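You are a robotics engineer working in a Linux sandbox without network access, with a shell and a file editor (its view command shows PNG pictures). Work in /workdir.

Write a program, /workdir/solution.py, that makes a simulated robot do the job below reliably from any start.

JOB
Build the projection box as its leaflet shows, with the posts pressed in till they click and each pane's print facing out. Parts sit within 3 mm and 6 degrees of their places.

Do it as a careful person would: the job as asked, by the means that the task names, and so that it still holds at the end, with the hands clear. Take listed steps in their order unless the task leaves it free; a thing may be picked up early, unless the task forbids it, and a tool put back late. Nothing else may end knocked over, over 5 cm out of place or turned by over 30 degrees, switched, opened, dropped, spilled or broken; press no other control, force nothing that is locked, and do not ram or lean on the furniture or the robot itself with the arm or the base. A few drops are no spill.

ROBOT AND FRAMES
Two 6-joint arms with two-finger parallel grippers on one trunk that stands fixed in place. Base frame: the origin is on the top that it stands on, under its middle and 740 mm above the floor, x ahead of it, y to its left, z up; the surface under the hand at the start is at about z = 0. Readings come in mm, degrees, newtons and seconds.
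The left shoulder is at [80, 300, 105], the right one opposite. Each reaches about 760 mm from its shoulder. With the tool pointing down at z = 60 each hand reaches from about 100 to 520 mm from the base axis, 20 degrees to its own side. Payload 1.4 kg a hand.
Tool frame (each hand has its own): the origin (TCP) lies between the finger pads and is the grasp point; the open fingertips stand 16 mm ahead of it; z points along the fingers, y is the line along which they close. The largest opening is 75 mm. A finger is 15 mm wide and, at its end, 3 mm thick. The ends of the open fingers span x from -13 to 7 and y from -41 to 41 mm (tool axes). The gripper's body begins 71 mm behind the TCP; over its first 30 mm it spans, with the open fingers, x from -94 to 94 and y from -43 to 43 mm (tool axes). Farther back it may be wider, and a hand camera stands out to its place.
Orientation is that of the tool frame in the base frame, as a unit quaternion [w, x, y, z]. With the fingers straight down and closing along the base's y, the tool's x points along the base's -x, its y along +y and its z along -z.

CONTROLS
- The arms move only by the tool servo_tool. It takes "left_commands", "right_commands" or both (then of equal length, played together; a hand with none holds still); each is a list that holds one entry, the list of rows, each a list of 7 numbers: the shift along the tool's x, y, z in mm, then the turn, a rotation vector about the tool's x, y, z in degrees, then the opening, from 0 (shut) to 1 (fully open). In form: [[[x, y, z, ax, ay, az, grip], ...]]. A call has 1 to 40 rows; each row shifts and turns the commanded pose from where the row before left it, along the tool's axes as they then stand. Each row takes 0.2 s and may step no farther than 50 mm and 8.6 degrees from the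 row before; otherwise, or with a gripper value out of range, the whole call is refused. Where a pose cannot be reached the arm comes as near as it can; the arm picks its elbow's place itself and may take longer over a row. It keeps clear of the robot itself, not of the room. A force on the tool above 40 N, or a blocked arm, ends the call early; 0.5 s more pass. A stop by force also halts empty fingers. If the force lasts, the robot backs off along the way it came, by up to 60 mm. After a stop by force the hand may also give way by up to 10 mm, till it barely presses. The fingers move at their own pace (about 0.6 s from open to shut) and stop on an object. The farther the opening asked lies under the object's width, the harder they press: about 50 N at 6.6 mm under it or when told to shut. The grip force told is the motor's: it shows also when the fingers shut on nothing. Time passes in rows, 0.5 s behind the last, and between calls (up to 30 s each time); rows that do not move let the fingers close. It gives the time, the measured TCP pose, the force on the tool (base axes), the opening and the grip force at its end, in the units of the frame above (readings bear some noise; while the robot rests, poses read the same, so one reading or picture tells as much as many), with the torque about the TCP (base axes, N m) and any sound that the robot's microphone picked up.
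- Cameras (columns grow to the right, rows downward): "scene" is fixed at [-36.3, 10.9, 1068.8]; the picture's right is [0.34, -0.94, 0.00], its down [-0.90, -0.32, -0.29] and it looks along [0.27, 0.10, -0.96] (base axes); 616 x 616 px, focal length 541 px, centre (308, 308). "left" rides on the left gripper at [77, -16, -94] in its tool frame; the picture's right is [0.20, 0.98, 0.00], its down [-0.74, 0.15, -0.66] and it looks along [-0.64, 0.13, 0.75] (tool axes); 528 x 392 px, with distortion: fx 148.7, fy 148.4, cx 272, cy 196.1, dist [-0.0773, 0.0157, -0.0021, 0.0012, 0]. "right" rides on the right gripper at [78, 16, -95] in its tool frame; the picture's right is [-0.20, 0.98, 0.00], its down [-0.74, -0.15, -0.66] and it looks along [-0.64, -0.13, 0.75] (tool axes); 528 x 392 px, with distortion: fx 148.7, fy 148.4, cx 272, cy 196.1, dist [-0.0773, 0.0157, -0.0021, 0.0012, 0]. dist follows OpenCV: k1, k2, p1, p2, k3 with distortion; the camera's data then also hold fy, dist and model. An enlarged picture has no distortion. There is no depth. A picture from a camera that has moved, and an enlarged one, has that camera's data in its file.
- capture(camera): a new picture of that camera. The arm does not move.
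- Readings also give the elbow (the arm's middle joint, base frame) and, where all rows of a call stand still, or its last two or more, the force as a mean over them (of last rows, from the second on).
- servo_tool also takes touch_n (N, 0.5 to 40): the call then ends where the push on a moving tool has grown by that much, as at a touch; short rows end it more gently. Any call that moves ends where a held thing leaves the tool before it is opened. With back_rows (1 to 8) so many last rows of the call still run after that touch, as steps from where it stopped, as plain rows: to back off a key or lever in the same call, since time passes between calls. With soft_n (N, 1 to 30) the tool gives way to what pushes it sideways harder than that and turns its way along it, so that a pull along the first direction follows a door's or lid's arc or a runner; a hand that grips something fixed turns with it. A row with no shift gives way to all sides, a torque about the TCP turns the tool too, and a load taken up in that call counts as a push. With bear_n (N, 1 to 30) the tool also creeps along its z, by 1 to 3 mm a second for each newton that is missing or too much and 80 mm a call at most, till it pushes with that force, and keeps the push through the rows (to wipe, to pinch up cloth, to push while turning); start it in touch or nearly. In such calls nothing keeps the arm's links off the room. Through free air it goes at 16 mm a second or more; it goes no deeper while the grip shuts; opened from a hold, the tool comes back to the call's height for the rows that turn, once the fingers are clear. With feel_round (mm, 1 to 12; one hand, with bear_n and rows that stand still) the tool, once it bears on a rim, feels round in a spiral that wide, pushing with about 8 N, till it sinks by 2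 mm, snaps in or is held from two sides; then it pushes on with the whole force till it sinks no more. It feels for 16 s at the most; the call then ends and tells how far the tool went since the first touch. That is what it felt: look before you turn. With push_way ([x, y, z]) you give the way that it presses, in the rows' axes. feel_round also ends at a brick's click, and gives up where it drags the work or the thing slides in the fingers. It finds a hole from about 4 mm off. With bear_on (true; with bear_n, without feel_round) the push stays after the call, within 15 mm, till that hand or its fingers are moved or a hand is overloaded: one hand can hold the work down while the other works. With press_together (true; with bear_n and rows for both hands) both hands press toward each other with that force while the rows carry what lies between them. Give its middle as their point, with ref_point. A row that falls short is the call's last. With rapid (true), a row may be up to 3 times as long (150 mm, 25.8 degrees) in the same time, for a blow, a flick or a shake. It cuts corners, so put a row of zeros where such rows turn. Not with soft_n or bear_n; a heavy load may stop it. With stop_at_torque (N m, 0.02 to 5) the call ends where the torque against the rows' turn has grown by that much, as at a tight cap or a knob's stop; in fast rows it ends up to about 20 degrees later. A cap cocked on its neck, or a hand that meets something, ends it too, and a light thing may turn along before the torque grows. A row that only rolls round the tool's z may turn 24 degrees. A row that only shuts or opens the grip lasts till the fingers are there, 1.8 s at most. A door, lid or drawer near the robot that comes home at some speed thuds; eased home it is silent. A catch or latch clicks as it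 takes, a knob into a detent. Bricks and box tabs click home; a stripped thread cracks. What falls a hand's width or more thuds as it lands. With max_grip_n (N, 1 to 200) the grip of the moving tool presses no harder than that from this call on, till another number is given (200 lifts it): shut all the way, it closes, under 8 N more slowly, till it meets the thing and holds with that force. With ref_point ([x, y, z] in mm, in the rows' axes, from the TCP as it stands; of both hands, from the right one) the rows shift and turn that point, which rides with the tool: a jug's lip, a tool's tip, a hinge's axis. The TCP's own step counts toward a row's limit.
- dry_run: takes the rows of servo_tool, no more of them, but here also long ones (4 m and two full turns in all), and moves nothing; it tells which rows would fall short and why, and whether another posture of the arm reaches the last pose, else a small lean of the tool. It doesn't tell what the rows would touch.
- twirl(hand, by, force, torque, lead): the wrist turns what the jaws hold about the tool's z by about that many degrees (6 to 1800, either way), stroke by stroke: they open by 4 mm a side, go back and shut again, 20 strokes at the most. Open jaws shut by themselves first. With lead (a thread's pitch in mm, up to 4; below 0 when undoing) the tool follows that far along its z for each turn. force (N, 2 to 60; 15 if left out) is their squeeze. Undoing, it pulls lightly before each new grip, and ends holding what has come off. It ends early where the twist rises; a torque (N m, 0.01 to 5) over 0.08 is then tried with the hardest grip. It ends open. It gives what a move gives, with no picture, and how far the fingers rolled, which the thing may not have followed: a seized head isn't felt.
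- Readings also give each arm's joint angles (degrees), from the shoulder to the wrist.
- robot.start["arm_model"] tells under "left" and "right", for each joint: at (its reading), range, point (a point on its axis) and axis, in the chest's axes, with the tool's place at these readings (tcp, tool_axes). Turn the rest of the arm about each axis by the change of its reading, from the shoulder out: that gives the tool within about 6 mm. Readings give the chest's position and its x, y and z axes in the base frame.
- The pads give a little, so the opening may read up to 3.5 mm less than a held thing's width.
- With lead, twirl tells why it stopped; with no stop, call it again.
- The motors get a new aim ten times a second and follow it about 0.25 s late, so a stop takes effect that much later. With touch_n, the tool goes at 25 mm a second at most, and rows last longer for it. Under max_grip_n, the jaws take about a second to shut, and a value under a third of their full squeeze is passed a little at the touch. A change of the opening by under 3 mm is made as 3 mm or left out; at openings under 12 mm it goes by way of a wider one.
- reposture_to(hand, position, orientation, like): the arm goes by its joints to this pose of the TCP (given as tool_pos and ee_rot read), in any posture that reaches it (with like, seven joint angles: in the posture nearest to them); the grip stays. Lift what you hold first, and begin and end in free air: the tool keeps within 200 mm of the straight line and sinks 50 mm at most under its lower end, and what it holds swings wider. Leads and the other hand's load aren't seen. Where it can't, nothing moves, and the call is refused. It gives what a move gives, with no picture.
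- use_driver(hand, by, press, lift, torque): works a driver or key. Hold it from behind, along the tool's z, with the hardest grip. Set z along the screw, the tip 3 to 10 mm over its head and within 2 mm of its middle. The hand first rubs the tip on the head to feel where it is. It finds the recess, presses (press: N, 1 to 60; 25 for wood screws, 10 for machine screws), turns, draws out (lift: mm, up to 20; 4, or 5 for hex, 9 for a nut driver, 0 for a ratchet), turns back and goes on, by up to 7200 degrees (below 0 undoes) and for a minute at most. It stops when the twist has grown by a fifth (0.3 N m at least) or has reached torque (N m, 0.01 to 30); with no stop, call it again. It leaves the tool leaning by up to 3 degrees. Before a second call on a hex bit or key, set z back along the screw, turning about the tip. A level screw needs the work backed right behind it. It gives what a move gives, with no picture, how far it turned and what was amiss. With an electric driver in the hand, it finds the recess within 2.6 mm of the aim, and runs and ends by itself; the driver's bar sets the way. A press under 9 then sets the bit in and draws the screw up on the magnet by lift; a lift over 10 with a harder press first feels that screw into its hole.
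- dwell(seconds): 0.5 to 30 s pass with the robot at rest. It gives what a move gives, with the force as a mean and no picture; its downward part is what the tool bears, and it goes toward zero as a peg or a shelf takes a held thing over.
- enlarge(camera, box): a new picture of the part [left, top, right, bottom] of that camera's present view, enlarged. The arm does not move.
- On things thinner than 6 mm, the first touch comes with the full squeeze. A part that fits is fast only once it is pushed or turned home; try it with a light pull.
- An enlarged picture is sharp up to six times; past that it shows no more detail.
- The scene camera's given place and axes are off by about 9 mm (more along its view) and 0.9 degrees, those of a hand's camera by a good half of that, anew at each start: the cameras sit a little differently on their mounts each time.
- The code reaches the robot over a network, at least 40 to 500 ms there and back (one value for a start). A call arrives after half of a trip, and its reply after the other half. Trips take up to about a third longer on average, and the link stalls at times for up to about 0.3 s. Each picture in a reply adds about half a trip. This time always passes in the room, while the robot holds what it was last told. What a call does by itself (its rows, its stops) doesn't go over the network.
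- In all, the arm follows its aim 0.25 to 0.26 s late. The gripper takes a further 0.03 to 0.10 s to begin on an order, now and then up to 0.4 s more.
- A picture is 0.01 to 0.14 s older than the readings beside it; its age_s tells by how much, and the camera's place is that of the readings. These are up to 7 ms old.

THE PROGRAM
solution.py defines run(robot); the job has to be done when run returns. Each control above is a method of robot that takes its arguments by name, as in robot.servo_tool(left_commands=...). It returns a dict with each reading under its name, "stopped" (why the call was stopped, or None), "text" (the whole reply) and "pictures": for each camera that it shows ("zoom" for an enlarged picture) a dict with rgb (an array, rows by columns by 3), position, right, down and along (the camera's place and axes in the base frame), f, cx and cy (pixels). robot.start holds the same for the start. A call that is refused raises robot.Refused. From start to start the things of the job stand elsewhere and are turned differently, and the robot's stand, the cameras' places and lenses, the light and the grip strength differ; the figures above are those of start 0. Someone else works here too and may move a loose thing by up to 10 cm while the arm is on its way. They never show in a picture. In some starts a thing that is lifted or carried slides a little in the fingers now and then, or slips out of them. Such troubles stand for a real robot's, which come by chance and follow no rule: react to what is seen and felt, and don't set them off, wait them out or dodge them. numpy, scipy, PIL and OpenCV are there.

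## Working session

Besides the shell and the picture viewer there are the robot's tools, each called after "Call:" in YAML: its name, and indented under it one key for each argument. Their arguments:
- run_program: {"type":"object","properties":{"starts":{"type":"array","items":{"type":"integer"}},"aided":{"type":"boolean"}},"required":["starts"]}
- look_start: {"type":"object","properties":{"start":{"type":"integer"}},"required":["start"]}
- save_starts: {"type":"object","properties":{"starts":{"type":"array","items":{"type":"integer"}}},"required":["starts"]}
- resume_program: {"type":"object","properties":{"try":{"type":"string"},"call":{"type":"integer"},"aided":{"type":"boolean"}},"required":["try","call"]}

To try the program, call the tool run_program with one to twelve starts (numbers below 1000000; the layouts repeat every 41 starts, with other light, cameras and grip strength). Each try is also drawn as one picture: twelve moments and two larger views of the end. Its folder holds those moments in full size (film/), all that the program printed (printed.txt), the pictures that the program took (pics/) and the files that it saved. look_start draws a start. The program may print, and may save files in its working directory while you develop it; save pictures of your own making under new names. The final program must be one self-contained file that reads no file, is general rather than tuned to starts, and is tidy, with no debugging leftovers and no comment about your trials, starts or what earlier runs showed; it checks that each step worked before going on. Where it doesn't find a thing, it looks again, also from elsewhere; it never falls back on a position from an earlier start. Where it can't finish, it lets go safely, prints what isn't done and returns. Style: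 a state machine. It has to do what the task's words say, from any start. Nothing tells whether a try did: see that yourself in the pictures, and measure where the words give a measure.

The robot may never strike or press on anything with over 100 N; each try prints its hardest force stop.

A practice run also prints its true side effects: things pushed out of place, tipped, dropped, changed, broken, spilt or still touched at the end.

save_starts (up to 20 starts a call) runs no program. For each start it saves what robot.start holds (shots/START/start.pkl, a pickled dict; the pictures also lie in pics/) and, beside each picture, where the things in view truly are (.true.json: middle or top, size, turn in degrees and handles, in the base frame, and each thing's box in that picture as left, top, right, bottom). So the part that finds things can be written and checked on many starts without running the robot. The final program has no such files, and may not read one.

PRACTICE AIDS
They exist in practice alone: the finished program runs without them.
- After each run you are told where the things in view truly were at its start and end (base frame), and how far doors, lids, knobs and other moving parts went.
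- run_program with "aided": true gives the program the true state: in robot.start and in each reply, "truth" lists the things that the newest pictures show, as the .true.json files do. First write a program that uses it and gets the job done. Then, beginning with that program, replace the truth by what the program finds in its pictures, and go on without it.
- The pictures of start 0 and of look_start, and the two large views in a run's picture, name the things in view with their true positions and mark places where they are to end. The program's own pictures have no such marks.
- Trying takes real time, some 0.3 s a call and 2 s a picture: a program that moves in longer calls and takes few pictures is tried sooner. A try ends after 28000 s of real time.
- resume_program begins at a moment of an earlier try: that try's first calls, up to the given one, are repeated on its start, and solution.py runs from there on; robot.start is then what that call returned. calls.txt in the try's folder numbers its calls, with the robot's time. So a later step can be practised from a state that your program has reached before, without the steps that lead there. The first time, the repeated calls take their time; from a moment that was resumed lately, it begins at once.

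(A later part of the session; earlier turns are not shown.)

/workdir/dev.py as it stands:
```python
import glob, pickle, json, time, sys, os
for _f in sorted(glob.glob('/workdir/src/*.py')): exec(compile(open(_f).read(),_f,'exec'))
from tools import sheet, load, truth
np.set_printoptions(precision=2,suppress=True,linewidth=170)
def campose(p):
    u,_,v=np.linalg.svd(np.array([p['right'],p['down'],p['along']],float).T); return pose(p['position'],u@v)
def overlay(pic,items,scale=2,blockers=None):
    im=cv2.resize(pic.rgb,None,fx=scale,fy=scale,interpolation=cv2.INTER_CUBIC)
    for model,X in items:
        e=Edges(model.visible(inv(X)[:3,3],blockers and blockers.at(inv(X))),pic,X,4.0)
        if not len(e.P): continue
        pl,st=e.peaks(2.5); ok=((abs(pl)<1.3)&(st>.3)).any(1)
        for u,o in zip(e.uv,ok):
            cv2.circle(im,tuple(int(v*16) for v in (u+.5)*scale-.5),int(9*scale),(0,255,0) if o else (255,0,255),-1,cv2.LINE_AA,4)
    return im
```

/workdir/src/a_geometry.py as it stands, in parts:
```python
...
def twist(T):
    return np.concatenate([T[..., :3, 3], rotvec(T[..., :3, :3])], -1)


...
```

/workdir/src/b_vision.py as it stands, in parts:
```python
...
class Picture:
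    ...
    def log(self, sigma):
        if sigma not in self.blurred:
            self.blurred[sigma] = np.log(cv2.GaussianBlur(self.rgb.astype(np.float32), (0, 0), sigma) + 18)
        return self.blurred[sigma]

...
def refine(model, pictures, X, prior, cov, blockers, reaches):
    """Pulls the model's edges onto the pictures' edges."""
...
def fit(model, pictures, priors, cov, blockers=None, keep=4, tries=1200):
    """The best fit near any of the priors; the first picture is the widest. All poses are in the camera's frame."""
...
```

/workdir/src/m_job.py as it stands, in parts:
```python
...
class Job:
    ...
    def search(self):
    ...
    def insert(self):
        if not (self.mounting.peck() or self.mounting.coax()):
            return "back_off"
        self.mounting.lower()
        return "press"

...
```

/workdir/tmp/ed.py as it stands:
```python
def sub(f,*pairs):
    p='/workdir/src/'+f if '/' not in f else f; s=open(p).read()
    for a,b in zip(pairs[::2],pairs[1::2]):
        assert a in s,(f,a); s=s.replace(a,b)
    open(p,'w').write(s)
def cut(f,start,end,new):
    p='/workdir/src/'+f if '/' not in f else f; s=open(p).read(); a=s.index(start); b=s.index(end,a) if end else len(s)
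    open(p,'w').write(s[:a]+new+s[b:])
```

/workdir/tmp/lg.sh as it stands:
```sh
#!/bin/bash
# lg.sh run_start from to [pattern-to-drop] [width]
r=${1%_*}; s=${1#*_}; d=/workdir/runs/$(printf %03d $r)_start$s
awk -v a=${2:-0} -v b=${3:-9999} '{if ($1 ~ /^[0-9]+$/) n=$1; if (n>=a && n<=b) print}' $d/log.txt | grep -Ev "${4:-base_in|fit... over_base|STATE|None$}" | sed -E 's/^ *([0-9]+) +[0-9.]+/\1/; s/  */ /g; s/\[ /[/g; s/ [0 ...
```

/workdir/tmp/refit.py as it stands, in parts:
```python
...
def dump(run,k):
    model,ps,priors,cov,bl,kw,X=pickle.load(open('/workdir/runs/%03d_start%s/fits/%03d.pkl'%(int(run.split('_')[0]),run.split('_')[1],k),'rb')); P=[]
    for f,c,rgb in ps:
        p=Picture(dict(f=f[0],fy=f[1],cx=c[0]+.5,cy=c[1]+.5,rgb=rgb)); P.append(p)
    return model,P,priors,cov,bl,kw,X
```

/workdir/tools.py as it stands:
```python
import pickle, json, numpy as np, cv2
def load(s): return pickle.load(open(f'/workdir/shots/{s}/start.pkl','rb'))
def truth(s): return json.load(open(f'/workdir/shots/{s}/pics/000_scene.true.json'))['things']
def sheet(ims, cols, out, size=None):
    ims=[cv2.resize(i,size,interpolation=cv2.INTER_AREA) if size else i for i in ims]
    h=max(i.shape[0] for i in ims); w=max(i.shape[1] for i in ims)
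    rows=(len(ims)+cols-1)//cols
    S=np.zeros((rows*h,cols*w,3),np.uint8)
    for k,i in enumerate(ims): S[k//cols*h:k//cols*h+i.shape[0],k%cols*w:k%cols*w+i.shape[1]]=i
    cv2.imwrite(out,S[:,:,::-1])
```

```bash
cd /workdir; tmp/lg.sh 39_11 338 359 "None$|nudge|landing|STATE|fit... spot|  plan" 150; cat tmp/fs.py; cat src/b_vision.py
```

```text
340 fingers left 0.0 19.5 [-1. 3. -0.]
342 fit131 in_hand l post share 0.96 n 316 moved [-1.7 1.5 -0.1 0.5 1. 0.1] d 159
345 fit132 in_hand l post share 0.96 n 218 moved [0.2 0.1 0.1 -0.6 -0.2 0.1] d 159
345 fit133 base_in l share 0.92 n 951 moved [0.2 -1. 0.9 -0.3 -0. 0.2] d 266
345 arrive True gaps [0. 2.3 54.7] rot [0.7 -0.2 0.3] F [-0. -1. -1.] w 19.2
349 hover gaps [0.9 2.6 20.7] rot [0.4 -0.3 -0.1] F [-1. 0. -0.] w 19.2
351 fit134 base_in l share 0.93 n 1070 moved [0.3 -0.4 0. -0. 0. 0.1] d 248
351 fit135 over_base l post share 0.92 n 334 moved [0.6 0. 0.6 0.1 -0.4 0.1] d 159
351 over_base left [0.8 1.9 21.3] [0.3 -0.2 -90. ] sig [0.2 1. 0.7 0.7 0.3 0.6]
353 fit136 base_in r share 0.88 n 989 moved [0.6 -0.1 0.7 -0.1 0.1 0. ] d 302
353 fit137 over_base r post share 0.92 n 720 moved [-0.2 -1.3 0.5 0.5 0.1 -0.1] d 229
353 over_base right [-0.5 2.7 21.1] [1. -0.2 -90.2] sig [1.3 0.4 1.1 0.3 0.7 0.3]
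353 gauge gaps [-0.1 1.9 20.5] rot [0.2 -0.8 -0.2] F [-1. 0. -0.] w 19.2
355 align True gaps [-0.5 -2.3 19.3] rot [-0.6 -0.8 -0.6] F [-1. -1. -0.] w 19.2
357 fit138 base_in l share 0.94 n 1099 moved [0.6 -0.7 0.1 -0.1 0. 0.1] d 246
357 fit139 over_base l post share 0.90 n 334 moved [-0.1 0.7 0.8 -0.3 -0.1 0.2] d 159
357 over_base left [0.1 -2. 20.1] [-0.2 -1. -90.4] sig [0.2 1. 0.7 0.7 0.3 0.7]
359 fit140 base_in r share 0.85 n 1000 moved [0.5 -0.2 0.7 -0.1 0.1 0. ] d 302
359 fit141 over_base r post share 0.85 n 701 moved [2.2 0.9 -1.8 0.2 -0.5 4. ] d 237
359 over_base right [0.3 -4.4 17.5] [-0.2 -1.6 -86.6] sig [1.4 0.3 1.2 0.3 0.8 0.3]
359 gauge gaps [-0. -2.4 19.6] rot [-0.7 -0.8 2.7] F [-1. -1. -0.] w 19.2
import sys,cv2,glob,numpy as np
sys.path.insert(0,'/workdir')
from tools import sheet
r,s=sys.argv[1].split('_'); d='/workdir/runs/%03d_start%s'%(int(r),s); ims=[]
for k in sys.argv[2:]:
    im=cv2.imread(d+'/fits/%03d.jpg'%int(k.rstrip('ab')))[:,:,::-1]
    parts=[im[:,i:i+792] for i in range(0,im.shape[1],792)]
    ims+=parts[:1] if k.endswith('a') else parts[-1:] if k.endswith('b') else parts
sheet(ims,2 if len(ims)<=4 else 3,'/workdir/tmp/v.png',(720,535) if len(ims)<=4 else (528,392))


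# ----------------------------------------------------------------------------- pictures and edge models

# An edge's kind: weights on log red, green and blue that come out near 1 for "inside less outside".
DARK, BRIGHT, ORANGE, GREEN, BLUE, YELLOW, PALE_GREEN, PALE_BLUE, PALE_YELLOW, CREASE, STROKE = range(11)
GREY = np.ones(3) / 3
EDGE_WEIGHTS = np.array([-GREY / 0.25, GREY / 0.15, [3.3, -2.0, -1.3], [-3.3, 4.0, -0.7], [-3.3, 0, 3.3], [1.7, 1.7, -3.4],
                         [-6, 9, -3], [-8, 0, 8], [3.5, 3.5, -7], GREY / 0.10, GREY / 0.15], np.float32)
GAMMA = 1.5
RANDOM = np.random.default_rng(0)


class Picture:
    """A picture without lens distortion."""

    def __init__(self, data):
        self.f = np.array([data["f"], data.get("fy", data["f"])], float)
        self.centre = np.array([data["cx"], data["cy"]]) - 0.5
        self.rgb = np.ascontiguousarray(data["rgb"])
        if data.get("dist") is not None:
            K = np.array([[self.f[0], 0, self.centre[0]], [0, self.f[1], self.centre[1]], [0, 0, 1]])
            self.rgb = cv2.undistort(self.rgb, K, np.array(data["dist"], float))
        self.size = np.array(self.rgb.shape[1::-1])
        self.blurred = {}

    def log(self, sigma):
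        if sigma not in self.blurred:
            self.blurred[sigma] = np.log(cv2.GaussianBlur(self.rgb.astype(np.float32), (0, 0), sigma) + 18)
        return self.blurred[sigma]

    def tint(self, kind):
        """How much each pixel has of a colour, from 0 to 1."""
        r, g, b = np.moveaxis(self.log(0.8), -1, 0)
        grey, yellow = (r + g + b) / 3, np.minimum(r, g) - b
        return np.clip({ORANGE: (r - g - 0.25) / 0.3, BLUE: (b - np.maximum(r, g) - 0.16) / 0.25,
                        GREEN: (g - np.maximum(r, b) - 0.12) / 0.25, YELLOW: (yellow - 0.45) / 0.4,
                        PALE_YELLOW: (yellow - 0.1 - 2 * np.maximum(r - g - 0.1, 0)) / 0.2,
                        DARK: (np.percentile(grey, 65) - grey - 0.55) / 0.5,
                        BRIGHT: (grey - np.median(grey) + 0.1 - 2 * np.maximum(b - r - 0.1, 0)) / 0.3}[kind], 0, 1)

    def uncovered(self, boxes):
        """1 where a pixel's ray passes all these boxes of the camera's frame, else 0."""
        mask = np.ones(self.rgb.shape[:2], np.uint8)
        for corners in boxes.corners().reshape(-1, 8, 3):
            if corners[:, 2].min() > 1:
                cv2.fillConvexPoly(mask, cv2.convexHull(np.clip(self.project(corners), -9999, 9999).astype(np.int32)), 0)
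        return mask

    def project(self, X):
        return self.centre + self.f * X[..., :2] / np.maximum(X[..., 2:], 1)

    def rays(self, uv):
        uv = np.asarray(uv, float)
        return unit(np.concatenate([(uv - self.centre) / self.f, np.ones(uv.shape[:-1] + (1,))], -1))

    def holds(self, uv, margin):
        return ((uv > margin) & (uv < self.size - 1 - margin)).all(-1)

    def read(self, uv, sigma):
        grid = uv.astype(np.float32).reshape(-1, uv.shape[-2], 2)
        return cv2.remap(self.log(sigma), grid, None, cv2.INTER_LINEAR, borderMode=cv2.BORDER_REPLICATE).reshape(uv.shape[:-1] + (3,))


class Model:
    """The edges by which a thing is recognised, as points a millimetre apart, and the solids that hide them.
    Tinted sheets hide only the edges of other things."""

    def __init__(self):
        self.rows = np.zeros((0, 17))
        self.opaque, self.tinted = Boxes(), Boxes()
        self.rounds = []

    @staticmethod
    def _rows(P, tangent, inward, faces, kind, crease):
        return np.column_stack([P] + [np.broadcast_to(v, P.shape) for v in (tangent, inward, *faces)]
                               + [np.full(len(P), kind), np.full(len(P), crease)])

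    @staticmethod
    def _line(a, b, inward, faces, kind, crease):
        a, b = np.array(a, float), np.array(b, float)
        n = max(int(norm(b - a)), 2)
        return Model._rows(a + (np.arange(1, n) / n)[:, None] * (b - a), unit(b - a), inward, faces, kind, crease)

    def line(self, a, b, inward, kind, face=(0, 0, 0)):
        """A mark on a face; one without a face shows from both sides."""
        self.rows = np.r_[self.rows, self._line(a, b, inward, (face, face), kind, kind)]

    def outline(self, corners, kind, face=(0, 0, 0), trim=0.0):
        corners = np.array(corners, float)
        for a, b in zip(corners, np.roll(corners, -1, 0)):
            along = unit(b - a)
            inward = corners.mean(0) - a
            self.line(a + trim * along, b - trim * along, unit(inward - inward @ along * along), kind, face)

    def rectangle(self, x, y, z, kind, face=(0, 0, 0), trim=0.0):
        self.outline([(x[0], y[0], z), (x[1], y[0], z), (x[1], y[1], z), (x[0], y[1], z)], kind, face, trim)

    def circle(self, centre, radius, kind, face=(0, 0, 0), wall=0, crease=None):
        """A circle round z; with a wall, the rim of a cylinder; a negative wall puts the inside outside."""
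        angle = np.linspace(0, 2 * np.pi, int(2 * np.pi * radius), endpoint=False)
        out = np.column_stack([np.cos(angle), np.sin(angle), 0 * angle])
        inward = -out - face if wall > 0 else out if wall < 0 else -out
        rows = self._rows(centre + radius * out, np.cross(EZ, out), inward, (face, out if wall > 0 else face),
                          kind, kind if crease is None else crease)
        self.rows = np.r_[self.rows, rows]

    def edge(self, a, b, faces, kind, crease=CREASE):
        """A solid's edge between two faces: of that kind against the background, a crease where both faces show."""
        self.rows = np.r_[self.rows, self._line(a, b, -np.add(*faces), faces, kind, crease)]

    def box(self, lo, hi, kind, crease=CREASE, skip=lambda a, b: False, opaque=True):
        ends = np.array([lo, hi], float)
        for axis, i, j in itertools.product(range(3), (0, 1), (0, 1)):
            u, v = (axis + 1) % 3, (axis + 2) % 3
            a, b = ends.copy()
            a[u] = b[u] = ends[i, u]
            a[v] = b[v] = ends[j, v]
            if not skip(a, b):
                self.edge(a, b, ((2 * i - 1) * np.eye(3)[u], (2 * j - 1) * np.eye(3)[v]), kind, crease)
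        if opaque:
            self.opaque += Boxes.spanning(lo, hi)

    def cylinder(self, x, y, z, radius, kind):
        """The wall of a cylinder along z."""
        self.rounds.append((np.array([x, y, 0.0]), z, radius, kind))
        half = (radius * np.cos(np.pi / 8), radius * np.sin(np.pi / 8), (z[1] - z[0]) / 2)
        self.opaque += Boxes([flat(x, y, np.mean(z), a) for a in (0, 45, 90, 135)], [half] * 4)

    def join(self, other, T):
        """Adds another model that stands upright at T."""
        turned = (other.rows[:, 3:15].reshape(-1, 4, 3) @ T[:3, :3].T).reshape(-1, 12)
        self.rows = np.r_[self.rows, np.column_stack([apply(T, other.rows[:, :3]), turned, other.rows[:, 15:]])]
        self.rounds += [(apply(T, centre), *rest) for centre, *rest in other.rounds]
        self.opaque += other.screen(T)

    def screen(self, T):
        return (self.opaque + self.tinted).at(T)

    def visible(self, eye, blockers=None):
        """Points, tangents, inward directions and kinds of the edges that show from the eye."""
        rows = [self.rows]
        for centre, z, radius, kind in self.rounds:
            away = (eye - centre) * (1, 1, 0)
            if norm(away) > 1.05 * radius:
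                for side in (-1, 1):
                    out = about(2, side * np.arccos(radius / norm(away)) / DEG) @ unit(away)
                    foot = centre + radius * out
                    rows.append(self._line(foot + z[0] * EZ, foot + z[1] * EZ, -out, (unit(away), -unit(away)), kind, CREASE))
        rows = np.concatenate(rows)
        sight = unit(eye - rows[:, :3])
        facing = np.column_stack([(rows[:, k:k + 3] * sight).sum(1) for k in (9, 12)])
        marks = (rows[:, 9:12] == rows[:, 12:15]).all(1)
        kinds = np.where(facing.min(1) > 0, rows[:, 16], rows[:, 15]).astype(int)
        keep = ((facing.max(1) > np.where(kinds == STROKE, 0.25, 0.03)) | ~rows[:, 9:15].any(1)) & (kinds >= 0)
        rows, kinds, marks = rows[keep], kinds[keep], marks[keep]
        P, solid = rows[:, :3], self.opaque.grown(-0.15)
        beyond = P - 0.6 * unit(rows[:, 6:9])
        kinds[~marks & (solid + (blockers or Boxes())).hit(eye, beyond, 1.0, 9.0) & (kinds != DARK)] = CREASE
        keep = ~solid.hit(eye, P, 0.0, 1 - 0.8 / norm(eye))
        if blockers is not None:
            keep &= ~blockers.hit(eye, P, 0.0, 1 - 2.0 / norm(eye))
        return P[keep], rows[keep, 3:6], rows[keep, 6:9], kinds[keep]


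def in_view(model, picture, X, blockers):
    """The share of a model's edges toward the camera that are neither hidden nor outside the picture."""
    eye = inv(X)[:3, 3]
    shown = picture.holds(picture.project(apply(X, model.visible(eye, blockers.at(inv(X)))[0])), 3)
    return shown.sum() / max(len(model.visible(eye)[0]), 1)


class Edges:
    """A model's visible edges in one picture, thinned to a given spacing in pixels."""

    def __init__(self, visible, picture, X, spacing, margin=3):
        P, tangent, inward, kinds = visible
        centre = apply(X, P)
        uv = picture.project(centre)
        along = picture.project(apply(X, P + tangent)) - uv
        inside = picture.holds(uv, margin) & (centre[:, 2] > 15)
        count = np.floor(np.cumsum(np.minimum(norm(along), spacing) * inside) / spacing)
        keep = np.diff(count, prepend=0) > 0
        normal = unit(along[keep] @ np.array([[0, 1], [-1, 0]]))
        toward = picture.project(apply(X, P[keep] + inward[keep])) - uv[keep]
        self.normal = normal * np.where((normal * toward).sum(1) < 0, -1, 1)[:, None]
        self.P, self.uv, self.kinds, self.picture = P[keep], uv[keep], kinds[keep], picture

    def strengths(self, X, sigma):
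        """How strongly the blurred picture shows each edge, for a stack of poses."""
        uv = self.picture.project(apply(X, self.P))
        gap = self.normal * (1.0 + sigma)
        jump = ((self.picture.read(uv + gap, sigma) - self.picture.read(uv - gap, sigma)) * EDGE_WEIGHTS[self.kinds]).sum(-1)
        jump = np.where(self.kinds == CREASE, 0.5 * abs(jump), jump) * (self.kinds != STROKE)
        return np.tanh(jump) * self.picture.holds(uv, 0)

    def peaks(self, reach):
        """Offsets along the normal and strengths of the three best edges in the picture near each point."""
        s = np.arange(-reach - 3, reach + 3.1, 0.5)
        side = self.normal @ np.array([[0, 1], [-1, 0]])
        line = self.uv[:, None] + s[:, None] * self.normal[:, None]
        colour = sum(self.picture.read(line + k * side[:, None], 0.7) for k in (-1.5, 0, 1.5)) / 3
        level = (colour * EDGE_WEIGHTS[self.kinds][:, None]).sum(-1)
        jump = level[:, 7:-3] - level[:, 3:-7]
        jump = np.where((self.kinds == CREASE)[:, None], abs(jump), jump)
        dip = np.minimum(level[:, 10:], level[:, :-10]) * 0.5 + (level[:, 10:] + level[:, :-10]) * 0.25 - level[:, 5:-5]
        response = np.where((self.kinds == STROKE)[:, None], dip, jump)
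        a, b, c = response[:, :-2], response[:, 1:-1], response[:, 2:]
        height = np.where((b > a) & (b >= c) & (b > 0.25), b, 0)
        best = np.argsort(-np.tanh(height) * (1 - 0.5 * abs(s[6:-6]) / reach), 1)[:, :3]
        strengths = np.tanh(np.take_along_axis(height, best, 1))
        # The exact place comes from plain brightness, since the logarithm shifts an edge toward its darker side.
        rows, near = np.arange(len(best))[:, None, None], best[..., None] + np.arange(2, 11)
        light = np.exp(GAMMA * colour)
        rise = light[rows, near + 2] - light[rows, near - 2]
        slope = (rise * rise[:, :, 4:5]).sum(-1)
        slope = np.where((self.kinds == STROKE)[:, None, None], np.pad(response, ((0, 0), (5, 5)))[rows, near], slope)
        k = 2 + slope[..., 2:7].argmax(-1)[..., None]
        a, b, c = (np.take_along_axis(slope, k + d, -1)[..., 0] for d in (-1, 0, 1))
        return s[best + 2 + k[..., 0]] + 0.25 * np.clip((c - a) / np.maximum(2 * b - a - c, 1e-6), -1, 1), strengths

    def errors(self, X):
        """How far each point has moved along its normal at pose X, and how that changes with a twist."""
        C = apply(X, self.P)
        n = self.normal * self.picture.f
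        slope = np.column_stack([n, -(n * C[:, :2]).sum(1) / C[:, 2]]) / C[:, 2:] @ X[:3, :3]
        moved_by = ((self.picture.project(C) - self.uv) * self.normal).sum(1)
        return moved_by, np.column_stack([slope, np.cross(self.P, slope) * DEG])


class Fit:
    """A pose in the camera's frame, its covariance, the number of edge points in view and the share of them found."""

    def __init__(self, X, cov, count, share, doubt):
        self.X, self.cov, self.count, self.share, self.doubt = X, cov, count, share, doubt
        self.score = share * min(count / 60, 1) ** 0.5 - 0.004 * doubt

    def error(self):
        """The covariance with what the edges' residuals do not tell: above all, distance is less sure."""
        ray = np.r_[inv(self.X)[:3, 3], 0, 0, 0]
        return 3 * self.cov + spread(0.2, 0.25) + np.outer(ray, ray) * 0.007 ** 2


def refine(model, pictures, X, prior, cov, blockers, reaches):
    """Pulls the model's edges onto the pictures' edges."""
    pull = np.linalg.inv(cov)
    information, count, share = pull, 0, 0.0
    for reach in reaches:
        visible = model.visible(inv(X)[:3, 3], blockers and blockers.at(inv(X)))
        sets = [e for e in (Edges(visible, p, X, 4.0 if reach < 5 else 6.0) for p in pictures) if len(e.P)]
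        if not sets:
            return Fit(X, cov, 0, 0.0, 0.0)
        places, strengths = (np.concatenate(v) for v in zip(*(e.peaks(reach) for e in sets)))
        for sigma in np.maximum(reach * np.array([0.55, 0.4, 0.3, 0.25]), 0.7):
            moved_by, J = (np.concatenate(v) for v in zip(*(e.errors(X) for e in sets)))
            gaps = places - moved_by[:, None]
            votes = strengths ** 2 * np.exp(-0.5 * (gaps / sigma) ** 2)
            total = votes.sum(1)
            gap = (votes * gaps).sum(1) / np.maximum(total, 1e-9)
            weight = total / (total + 0.15) / max(1.2, 0.6 * sigma) ** 2
            information = pull + J.T @ (J * weight[:, None])
            X = X @ step(np.linalg.solve(information, J.T @ (weight * gap) - pull @ twist(inv(prior) @ X)))
        count, share = len(gap), float(((abs(gaps) < 1.3) & (strengths > 0.3)).any(1).mean())
    away = twist(inv(prior) @ X)
    return Fit(X, np.linalg.inv(information), count, share, away @ pull @ away)


def search(model, picture, prior, cov, blockers, keep, tries):
    """The few most promising poses round a prior, by sampling ever closer round the best so far."""
    edges = Edges(model.visible(inv(prior)[:3, 3], blockers and blockers.at(inv(prior))), picture, prior, 4.0, -40)
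    if len(edges.P) < 8:
        return []
    pick = np.linspace(0, len(edges.P) - 1, min(len(edges.P), 110)).astype(int)
    edges.P, edges.uv, edges.normal, edges.kinds = edges.P[pick], edges.uv[pick], edges.normal[pick], edges.kinds[pick]
    root = np.linalg.cholesky(cov)
    J = edges.errors(prior)[1] @ root
    effects, axes = np.linalg.eigh(J.T @ J / len(J))
    effects = np.sqrt(np.maximum(effects, 1e-9))
    if effects[-1] < 1.5:
        return [(1.0, prior)]
    seeds, scale = np.zeros((1, 6)), np.full(6, 1.2)
    for sigma in [s for s in (9, 5, 3) if s < 0.5 * effects[-1]] + [1.5]:
        z = np.r_[seeds, seeds[RANDOM.integers(len(seeds), size=tries)] + (RANDOM.normal(size=(tries, 6)) * scale) @ axes.T]
        scores = edges.strengths(prior @ step(z @ root.T), sigma).mean(1) - 0.004 * (z ** 2).sum(1)
        order = np.argsort(-scores)[:tries // 25]
        seeds, scores, scale = z[order], scores[order], np.minimum(0.6 * sigma / effects, 0.6)
    chosen = []
    for k, seed in enumerate(seeds):
        if len(chosen) < keep and all(norm((seed - seeds[c]) @ axes * effects) > 3 for c in chosen):
            chosen.append(k)
    return [(scores[k], prior @ step(root @ seeds[k])) for k in chosen]


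def fit(model, pictures, priors, cov, blockers=None, keep=4, tries=1200):
    """The best fit near any of the priors; the first picture is the widest. All poses are in the camera's frame."""
    def rough(X, prior):
        return refine(model, pictures[:1], X, prior, cov, blockers, (7, 4, 2.5)), prior

    starts = [(score, X, prior) for prior in priors for score, X in search(model, pictures[0], prior, cov, blockers, keep, tries)]
    starts = sorted(starts, key=lambda s: -s[0])[:keep + len(priors) // 3]
    fits = [rough(X, prior) for _, X, prior in starts + [(0.0, priors[0], priors[0])] * (len(priors) == 1 or not starts)]
    best, prior = max(fits, key=lambda r: r[0].score)
    if best.share < 0.93:
        fits += [rough(X, prior) for _, X in search(model, pictures[0], best.X, cov / 4, blockers, keep, tries)]
        best, prior = max(fits, key=lambda r: r[0].score)
    return refine(model, pictures, best.X, prior, cov, blockers, (5, 3, 2.5) if len(pictures) > 1 else (2.5,))
```

```bash
cd /workdir; python tmp/fs.py 39_11 137b 141b
```

```text
(no output)
```

View /workdir/tmp/v.png

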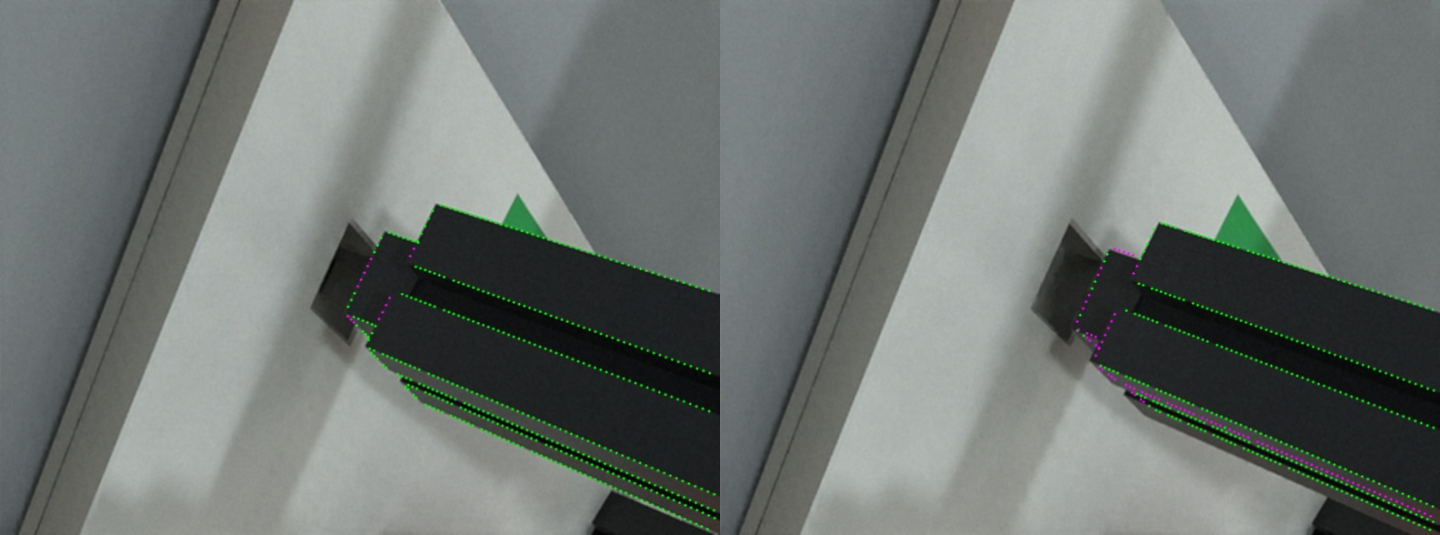

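```bash
cd /workdir; cat tmp/refit.py | head -20; cat > tmp/x1.py <<'EOF'
import sys; sys.path.insert(0,'/workdir/tmp')
from refit import *
import re
def fit2(model, pictures, priors, cov, blockers=None, keep=4, tries=1200):
    def rough(X, prior, reaches=(7, 4, 2.5)):
        return refine(model, pictures[:1], X, prior, cov, blockers, reaches), prior
    starts = [(score, X, prior) for prior in priors for score, X in search(model, pictures[0], prior, cov, blockers, keep, tries)]
    starts = sorted(starts, key=lambda s: -s[0])[:keep + len(priors) // 3]
    fits = [rough(X, prior) for _, X, prior in starts + [(0.0, priors[0], priors[0])] * (len(priors) == 1 or not starts)]
    best, prior = max(fits, key=lambda r: r[0].score)
    if best.share < 0.93:
        fits += [rough(X, prior, (3,2.5,2.5)) for _, X in search(model, pictures[0], best.X, cov / 4, blockers, keep, tries)]
        fits += [rough(prior,prior,(2.5,2.5,2.5))]
    fits.sort(key=lambda r:-r[0].score)
    out=[refine(model, pictures, f.X, prior, cov, blockers, (5, 3, 2.5) if len(pictures) > 1 else (2.5,)) for f,prior in fits]
    return fits,out
for k in (141,145,149,153,157):
    model,pics,priors,cov,bl,kw,X=dump('39_11',k)
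    fits,out=fit2(model,pics,priors,cov,bl,**kw)
    print(k,len(pics))
    for (f,p),g in zip(fits,out): print('  %.3f -> %.3f'%(f.score,g.score),twist(inv(X)@g.X).round(1))
EOF
python tmp/x1.py
```

```text
import sys; sys.path[:0]=['/workdir','/workdir/tmp']
from dev import *
def dump(run,k):
    model,ps,priors,cov,bl,kw,X=pickle.load(open('/workdir/runs/%03d_start%s/fits/%03d.pkl'%(int(run.split('_')[0]),run.split('_')[1],k),'rb')); P=[]
    for f,c,rgb in ps:
        p=Picture(dict(f=f[0],fy=f[1],cx=c[0]+.5,cy=c[1]+.5,rgb=rgb)); P.append(p)
    return model,P,priors,cov,bl,kw,X
141 2
  0.903 -> 0.755 [-0. -0.  0. -0.  0.  0.]
  0.899 -> 0.755 [0. 0. 0. 0. 0. 0.]
  0.843 -> 0.741 [-0.2 -0.   0.2 -0.1  0.3  0. ]
  0.744 -> 0.622 [ -0.8  -0.1 -10.7  -0.1   0.7   0.1]
145 2
  0.934 -> 0.824 [0. 0. 0. 0. 0. 0.]
  0.908 -> 0.820 [-0.9 -0.2  0.8 -0.2  1.1  0.1]
  0.859 -> 0.741 [-1.1 -0.2 -9.8 -0.2  1.1  0.1]
  0.781 -> 0.689 [ -1.4  -0.2 -16.3  -0.2   1.2   0.1]
  0.478 -> 0.340 [-3.7  0.4 -7.1  3.6  0.4 -0.6]
149 2
  0.929 -> 0.814 [-0.1 -0.   0.1 -0.   0.1  0. ]
  0.914 -> 0.814 [-0. -0.  0. -0.  0.  0.]
  0.911 -> 0.806 [0. 0. 0. 0. 0. 0.]
  0.906 -> 0.806 [ 0.  0. -0.  0. -0. -0.]
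  0.872 -> 0.808 [ 0.2  0.  -0.2  0.  -0.2 -0. ]
153 2
  0.935 -> 0.799 [-0.1  0.  -3.9 -0.   0.1  0. ]
  0.926 -> 0.822 [ 0.1  0.  -0.1  0.  -0.2 -0. ]
  0.922 -> 0.817 [0. 0. 0. 0. 0. 0.]
  0.883 -> 0.803 [-0.8 -0.2  0.6 -0.2  1.1  0.1]
  0.863 -> 0.753 [  0.4   0.1 -11.3   0.1  -0.5   0. ]
  0.847 -> 0.751 [ -0.    0.  -10.8   0.   -0.    0. ]
  0.486 -> 0.354 [-4.1 -0.  -6.8  3.2 -0.6 -1.8]
  0.464 -> 0.348 [-8.3 -0.4 -2.4  3.4  1.7 -0.5]
157 2
  0.874 -> 0.767 [-0.1 -0.   0.1 -0.   0.1  0. ]
  0.867 -> 0.762 [ 0.1  0.  -0.1  0.  -0.1 -0. ]
  0.858 -> 0.761 [ 0.1  0.  -0.1  0.  -0.1 -0. ]
  0.856 -> 0.766 [-0.2 -0.1  0.2 -0.1  0.3  0. ]
  0.848 -> 0.759 [-0.2 -0.   0.2 -0.1  0.2  0. ]
  0.833 -> 0.760 [-0.3 -0.1 -1.1 -0.1  0.3  0. ]
  0.826 -> 0.695 [-0.9 -0.2 -8.5 -0.2  0.9  0.1]
```

```bash
cd /workdir; cat > tmp/x1.py <<'EOF'
import sys; sys.path.insert(0,'/workdir/tmp')
from refit import *
for k in (141,145):
    model,pics,priors,cov,bl,kw,X=dump('39_11',k); P=priors[0]
    print(k,np.sqrt(np.diag(cov)).round(1))
    for name,f in (('prior wide 7',refine(model,pics[:1],P,P,cov,bl,(7,4,2.5))),('prior wide 3',refine(model,pics[:1],P,P,cov,bl,(3,2.5,2.5))),('prior both 7',refine(model,pics,P,P,cov,bl,(9,5,3,2.5))),('prior both 5',refine(model,pics,P,P,cov,bl,(5,3,2.5)))):
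        print('  ',name,'%.3f %.3f %.1f'%(f.score,f.share,f.doubt),twist(inv(P)@f.X).round(1))
    for sc,S in search(model,pics[1],P,cov,bl,6,2500):
        f=refine(model,pics,S,P,cov,bl,(5,3,2.5)); print('   close search %.2f'%sc,'%.3f %.3f %.1f'%(f.score,f.share,f.doubt),twist(inv(P)@f.X).round(1))
EOF
python tmp/x1.py; python tmp/fs.py 39_11 141a 139a
```

```text
141 [1.9 5.5 3.2 3.  0.9 0.9]
   prior wide 7 0.899 0.952 13.0 [ 1.5  0.5 -1.1 -0.   0.   3. ]
   prior wide 3 0.883 0.940 14.2 [ 0.6  0.2  0.  -0.2  0.5  3.1]
   prior both 7 0.880 0.882 0.4 [-0.5 -0.5  0.3  0.1 -0.2 -0.1]
   prior both 5 0.879 0.880 0.3 [-0.7 -0.5  0.5  0.1  0.  -0.1]
   close search 0.79 0.881 0.882 0.3 [-0.6 -0.5  0.5  0.1 -0.  -0.1]
   close search 0.76 0.777 0.794 4.3 [-0.9 -0.6 -6.5  0.   0.3 -0.1]
   close search 0.75 0.731 0.771 10.0 [ -0.9  -0.6 -10.1   0.    0.3  -0.1]
145 [ 3.2 10.8  6.1  6.   1.7  1.6]
   prior wide 7 0.934 0.941 1.7 [ 3.8  1.9 -3.5  0.4 -1.4  0.3]
   prior wide 3 0.777 0.793 4.1 [ 0.9  0.7 -0.7  0.4 -0.7 -3.2]
   prior both 7 0.871 0.887 4.1 [ 0.2  0.6 -0.3  0.3 -0.2 -3.3]
   prior both 5 0.462 0.582 29.9 [-9.1 -1.1  6.8  0.1  0.3  4.9]
   close search 0.83 0.768 0.788 4.8 [  3.4   2.1 -10.8   0.4  -0.7   1.1]
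   close search 0.82 0.819 0.827 2.0 [ 3.3  2.  -3.5  0.4 -0.7  1.1]
   close search 0.79 0.799 0.819 5.0 [ 0.2  0.6 -6.1  0.3 -0.1 -3.3]
```

View /workdir/tmp/v.png

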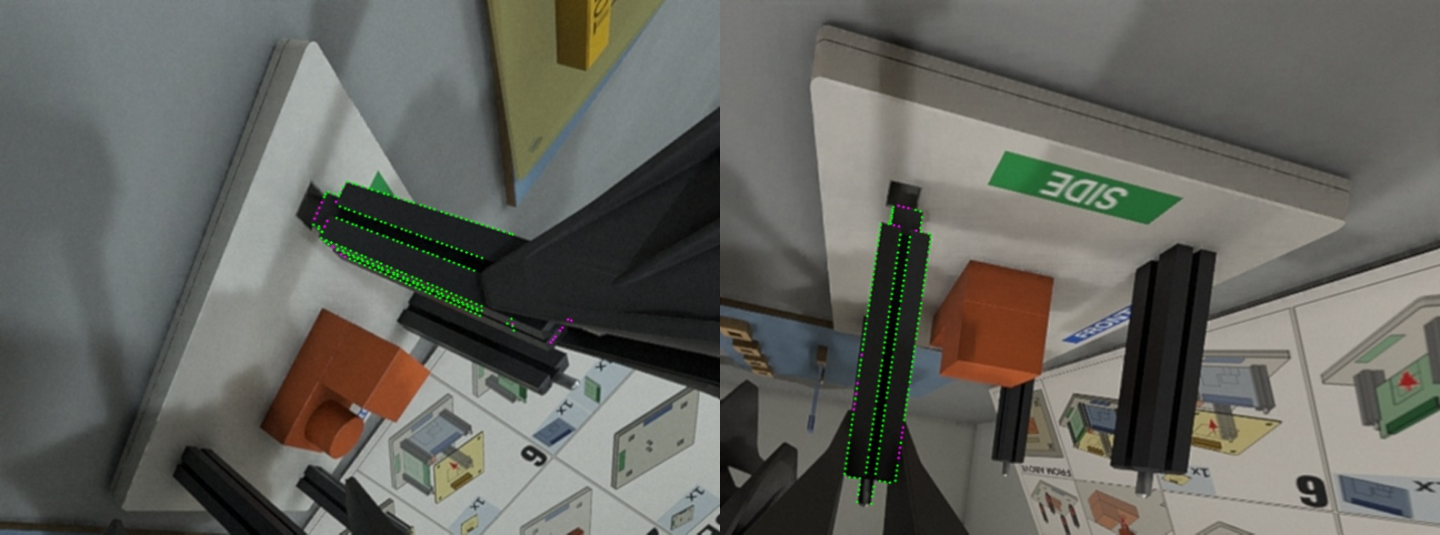

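```bash
cd /workdir/tmp; cat > e1.py <<'EOF'
from ed import *
sub('b_vision.py','''    return refine(model, pictures, best.X, prior, cov, blockers, (5, 3, 2.5) if len(pictures) > 1 else (2.5,))''',
'''    if len(pictures) == 1:
        return refine(model, pictures, best.X, prior, cov, blockers, (2.5,))
    others = [prior] + [X for _, X in search(model, pictures[1], prior, cov, blockers, 2, tries)]
    fits = [refine(model, pictures, X, prior, cov, blockers, (5, 3, 2.5) if X is best.X else (9, 5, 3, 2.5)) for X in [best.X] + others]
    return max(fits, key=lambda f: f.score)''')
EOF
python e1.py; cat > x1.py <<'EOF'
import sys; sys.path.insert(0,'/workdir/tmp')
from refit import *
import re
for run in sys.argv[1:]:
  r,s=run.split('_'); n=0; t0=time.time()
  for l in open('/workdir/runs/%03d_start%s/log.txt'%(int(r),s)):
    m=re.search(r'fit(\d+) (over_base) (\w) (.*) share (\S+)',l)
    if not m: continue
    model,pics,priors,cov,bl,kw,X=dump(run,int(m[1])); f=fit(model,pics,priors,cov,bl,**kw); d=twist(inv(X)@f.X); n+=1
    if abs(d).max()>0.8: print(run,m[1],m[3],m[4],m[5],'-> %.2f'%f.share,d.round(1))
  print(run,n,'fits %.1f s each'%((time.time()-t0)/n))
EOF
python x1.py 39_11 39_13
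```

```text
39_11 077 l boss 0.82 -> 0.87 [ 0.1 -0.4 -0.2 -3.2 -0.5 -0. ]
39_11 081 l boss 0.77 -> 0.84 [ 0.1 -0.8  0.6 -2.3  0.7  0. ]
39_11 122 l post 0.83 -> 0.88 [-2.6 -0.5  1.  -0.5  4.2  1. ]
39_11 141 r post 0.85 -> 0.89 [-2.9 -1.3  2.3 -0.1  0.5 -4.1]
39_11 145 r post 0.83 -> 0.89 [-3.8 -1.5  3.  -0.3  1.4 -4.3]
39_11 153 r post 0.82 -> 0.82 [ 0.  -0.  -0.9  0.  -0.  -0. ]
39_11 157 r post 0.79 -> 0.89 [-4.4 -1.9  3.5 -0.2  0.8 -5.2]
39_11 161 r post 0.78 -> 0.80 [ 0.7  0.1 -0.6  0.2 -0.8 -0. ]
39_11 176 r post 0.86 -> 0.89 [ 0.2  0.   5.3  0.  -0.2 -0. ]
39_11 224 l green pane 0.80 -> 0.80 [-2.6 -0.4 -4.1 -0.4  1.9 -0.1]
39_11 66 fits 1.1 s each
39_13 117 l post 0.89 -> 0.90 [ 0.2  2.  -0.8  2.3 -0.2  0.1]
39_13 172 l blue pane 0.85 -> 0.95 [ 0.8  2.  -2.7  1.6  1.1 -0.3]
39_13 50 fits 1.1 s each
```

```bash
cd /workdir; tmp/lg.sh 39_11 640 700 "None$|nudge|landing|STATE|fit... spot" 150
```

```text
641 fit229 base_in r share 0.89 n 1890 moved [0.5 -0.8 0.9 -0.1 0.1 0. ] d 312
641 fit230 over_base r green pane share 0.97 n 290 moved [1. -1.3 -0. -0.6 -0.4 0.3] d 340
641 over_base right [1.3 1. -0. ] [0.4 -0.6 0.3] sig [1.1 1.8 1.9 0.5 0.8 1.1]
641 inspect False gaps [-1.1 -0.7 33.8] rot [-0.6 0.1 -0. ] F [-1. 0. -1.] w 21.0
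643 fit231 base_in l share 0.82 n 1693 moved [-0.2 1.3 -1.5 0.1 -0.4 -0. ] d 208
643 fit232 over_base l green pane share 0.98 n 103 moved [-0.2 -0.3 -0.7 0. 1.5 -0. ] d 189
643 over_base left [0.3 -0.2 -0.7] [-1.5 0. -0. ] sig [2.5 0.9 1.3 0.7 1.4 0.5]
645 fit233 base_in r share 0.91 n 1802 moved [0.5 -0.7 1. -0.1 0.1 0. ] d 312
645 fit234 over_base r green pane share 0.97 n 293 moved [0.8 -1.4 -0.2 -0.6 -0.3 0.2] d 340
645 over_base right [1.4 0.8 -0.2] [0.3 -0.6 0.2] sig [1.1 1.8 1.9 0.5 0.8 1.1]
645 inspect True gaps [-1.1 -0.7 33.8] rot [-0.6 0.1 -0. ] F [-1. 0. -1.] w 21.0
645 plan top ([('l', 18, 29)], 1.3)
650 fit235 sight l top share 0.87 n 488 moved [-4.3 23. 10.7 0.8 -0.2 -0.3] d 223
650 sight true error (0 0 1, 0 0)
652 spot left top 0.84 (9 -2 1, 0 0)
652 plan top ([('l', 18, 29)], 1.0)
655 fit238 sight l top share 0.87 n 505 moved [0.1 0.2 0.6 -0.2 0.1 0.1] d 193
655 sight true error (0 0 2, 0 0)
662 fingers left 0.0 11.2 [0. -0. -0.]
664 fit239 in_hand l top share 0.89 n 458 moved [0.4 1.2 -0.4 -0.3 -0.3 -0. ] d 154
664 plan top ([('l', 18, 29)], 0.6)
667 fit240 in_hand l top share 0.84 n 452 moved [0.6 0.2 -5.3 0.4 -0.3 0.2] d 156
667 fit241 base_in l share 0.92 n 747 moved [0.2 0.2 0.1 0.1 -0.1 0.1] d 282
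667 arrive True gaps [6.1 1.2 48.8] rot [0.7 -0.9 1.1] F [0. 0. -1.] w 11.0
671 hover gaps [4. 1.1 16.7] rot [1.1 -1.2 0.5] F [-1. -1. -1.] w 11.0
673 fit242 base_in l share 0.96 n 1184 moved [-0.3 -0. -0. 0.1 -0.1 -0. ] d 254
673 fit243 over_base l top share 0.84 n 965 moved [0.5 0.3 0.1 0. 0. 0.1] d 156
673 over_base left [4.5 1.4 16.8] [1.1 -1.1 0.6] sig [0.9 0.5 0.6 0.3 0.3 0.3]
675 fit244 base_in r share 0.90 n 1449 moved [-0.7 -0.7 1.9 0. -0.2 -0.1] d 316
675 fit245 over_base r top share 0.78 n 718 moved [-1.6 2.5 -0.2 0. -0.1 0.1] d 234
675 over_base right [2.3 3.5 16.5] [1.1 -1.3 0.6] sig [0.9 1.3 0.8 0.3 0.3 0.3]
675 gauge gaps [3.6 1.3 15.8] rot [1. -1.3 0.6] F [-1. -1. -1.] w 11.0
678 align True gaps [0.4 0.6 16.5] rot [0.8 -0.4 -0.1] F [1. 0. -1.] w 11.0
680 fit246 base_in l share 0.94 n 1222 moved [0.4 -0.7 0.1 0.1 -0.1 0.1] d 252
680 fit247 over_base l top share 0.87 n 937 moved [0.1 0.7 0.9 -0. 0.1 -0.1] d 156
680 over_base left [0.6 1.2 17.4] [0.8 -0.3 -0.2] sig [0.9 0.5 0.6 0.3 0.3 0.3]
682 fit248 base_in r share 0.89 n 1457 moved [-0.8 -0.8 1.8 0. -0.1 -0.1] d 316
682 fit249 over_base r top share 0.79 n 743 moved [-1.9 3.1 0.7 0.1 -0. -0.1] d 232
682 over_base right [-1.5 3.7 17.2] [0.9 -0.4 -0.2] sig [0.9 1.3 0.8 0.3 0.3 0.3]
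682 gauge gaps [-0.2 1.2 16.5] rot [0.8 -0.4 -0.2] F [1. 0. -1.] w 11.0
686 align True gaps [0.2 0.7 18.7] rot [0.4 -0.2 -0. ] F [-0. 0. -1.] w 11.0
687 peck True gaps [-0. -0.3 5.5] rot [2.1 -1.5 -0. ] F [-2. 1. 0.] w 11.0
688 lower gaps [-0.5 -0.1 0.4] rot [0.1 0. -0. ] F [3. -0. 3.] w 11.0
689 press left 6 [381.5 95.3 117.1] [0. -0. 9.] False
690 press True gaps [0.4 -0.2 -0.1] rot [0.1 -0.1 0.1] F [-1. 1. 0.] w 11.0
691 fingers left 24.0 24.0 [-1. 0. -0.]
693 SHIFT yellow pane [-10. -247. 102.] -86 tilt 0
694 fit250 base_in l share 0.97 n 926 moved [0.4 -0.3 0.4 0.2 -0.1 0.1] d 261
694 fit251 over_base l top share 0.89 n 1012 moved [0.1 -0.7 1. -0.4 0.4 0. ] d 172
694 over_base left [0.1 -0.7 1. ] [-0.4 0.4 0. ] sig [0.9 0.5 0.8 0.3 0.3 0.3]
696 fit252 base_in r share 0.91 n 1284 moved [-1.1 -0.9 1.9 0. -0.1 -0.2] d 316
696 fit253 over_base r top share 0.77 n 834 moved [-0.1 -0.6 -0.3 -0.7 -0.4 0.2] d 244
696 over_base right [-0.1 -0.6 -0.3] [-0.7 -0.4 0.2] sig [0.9 1.3 0.9 0.3 0.3 0.3]
696 inspect True gaps [0.5 0.3 28.5] rot [0.1 0. 0.1] F [-2. -0. -0.] w 24.0
696 PRINT The projection box is built.
```

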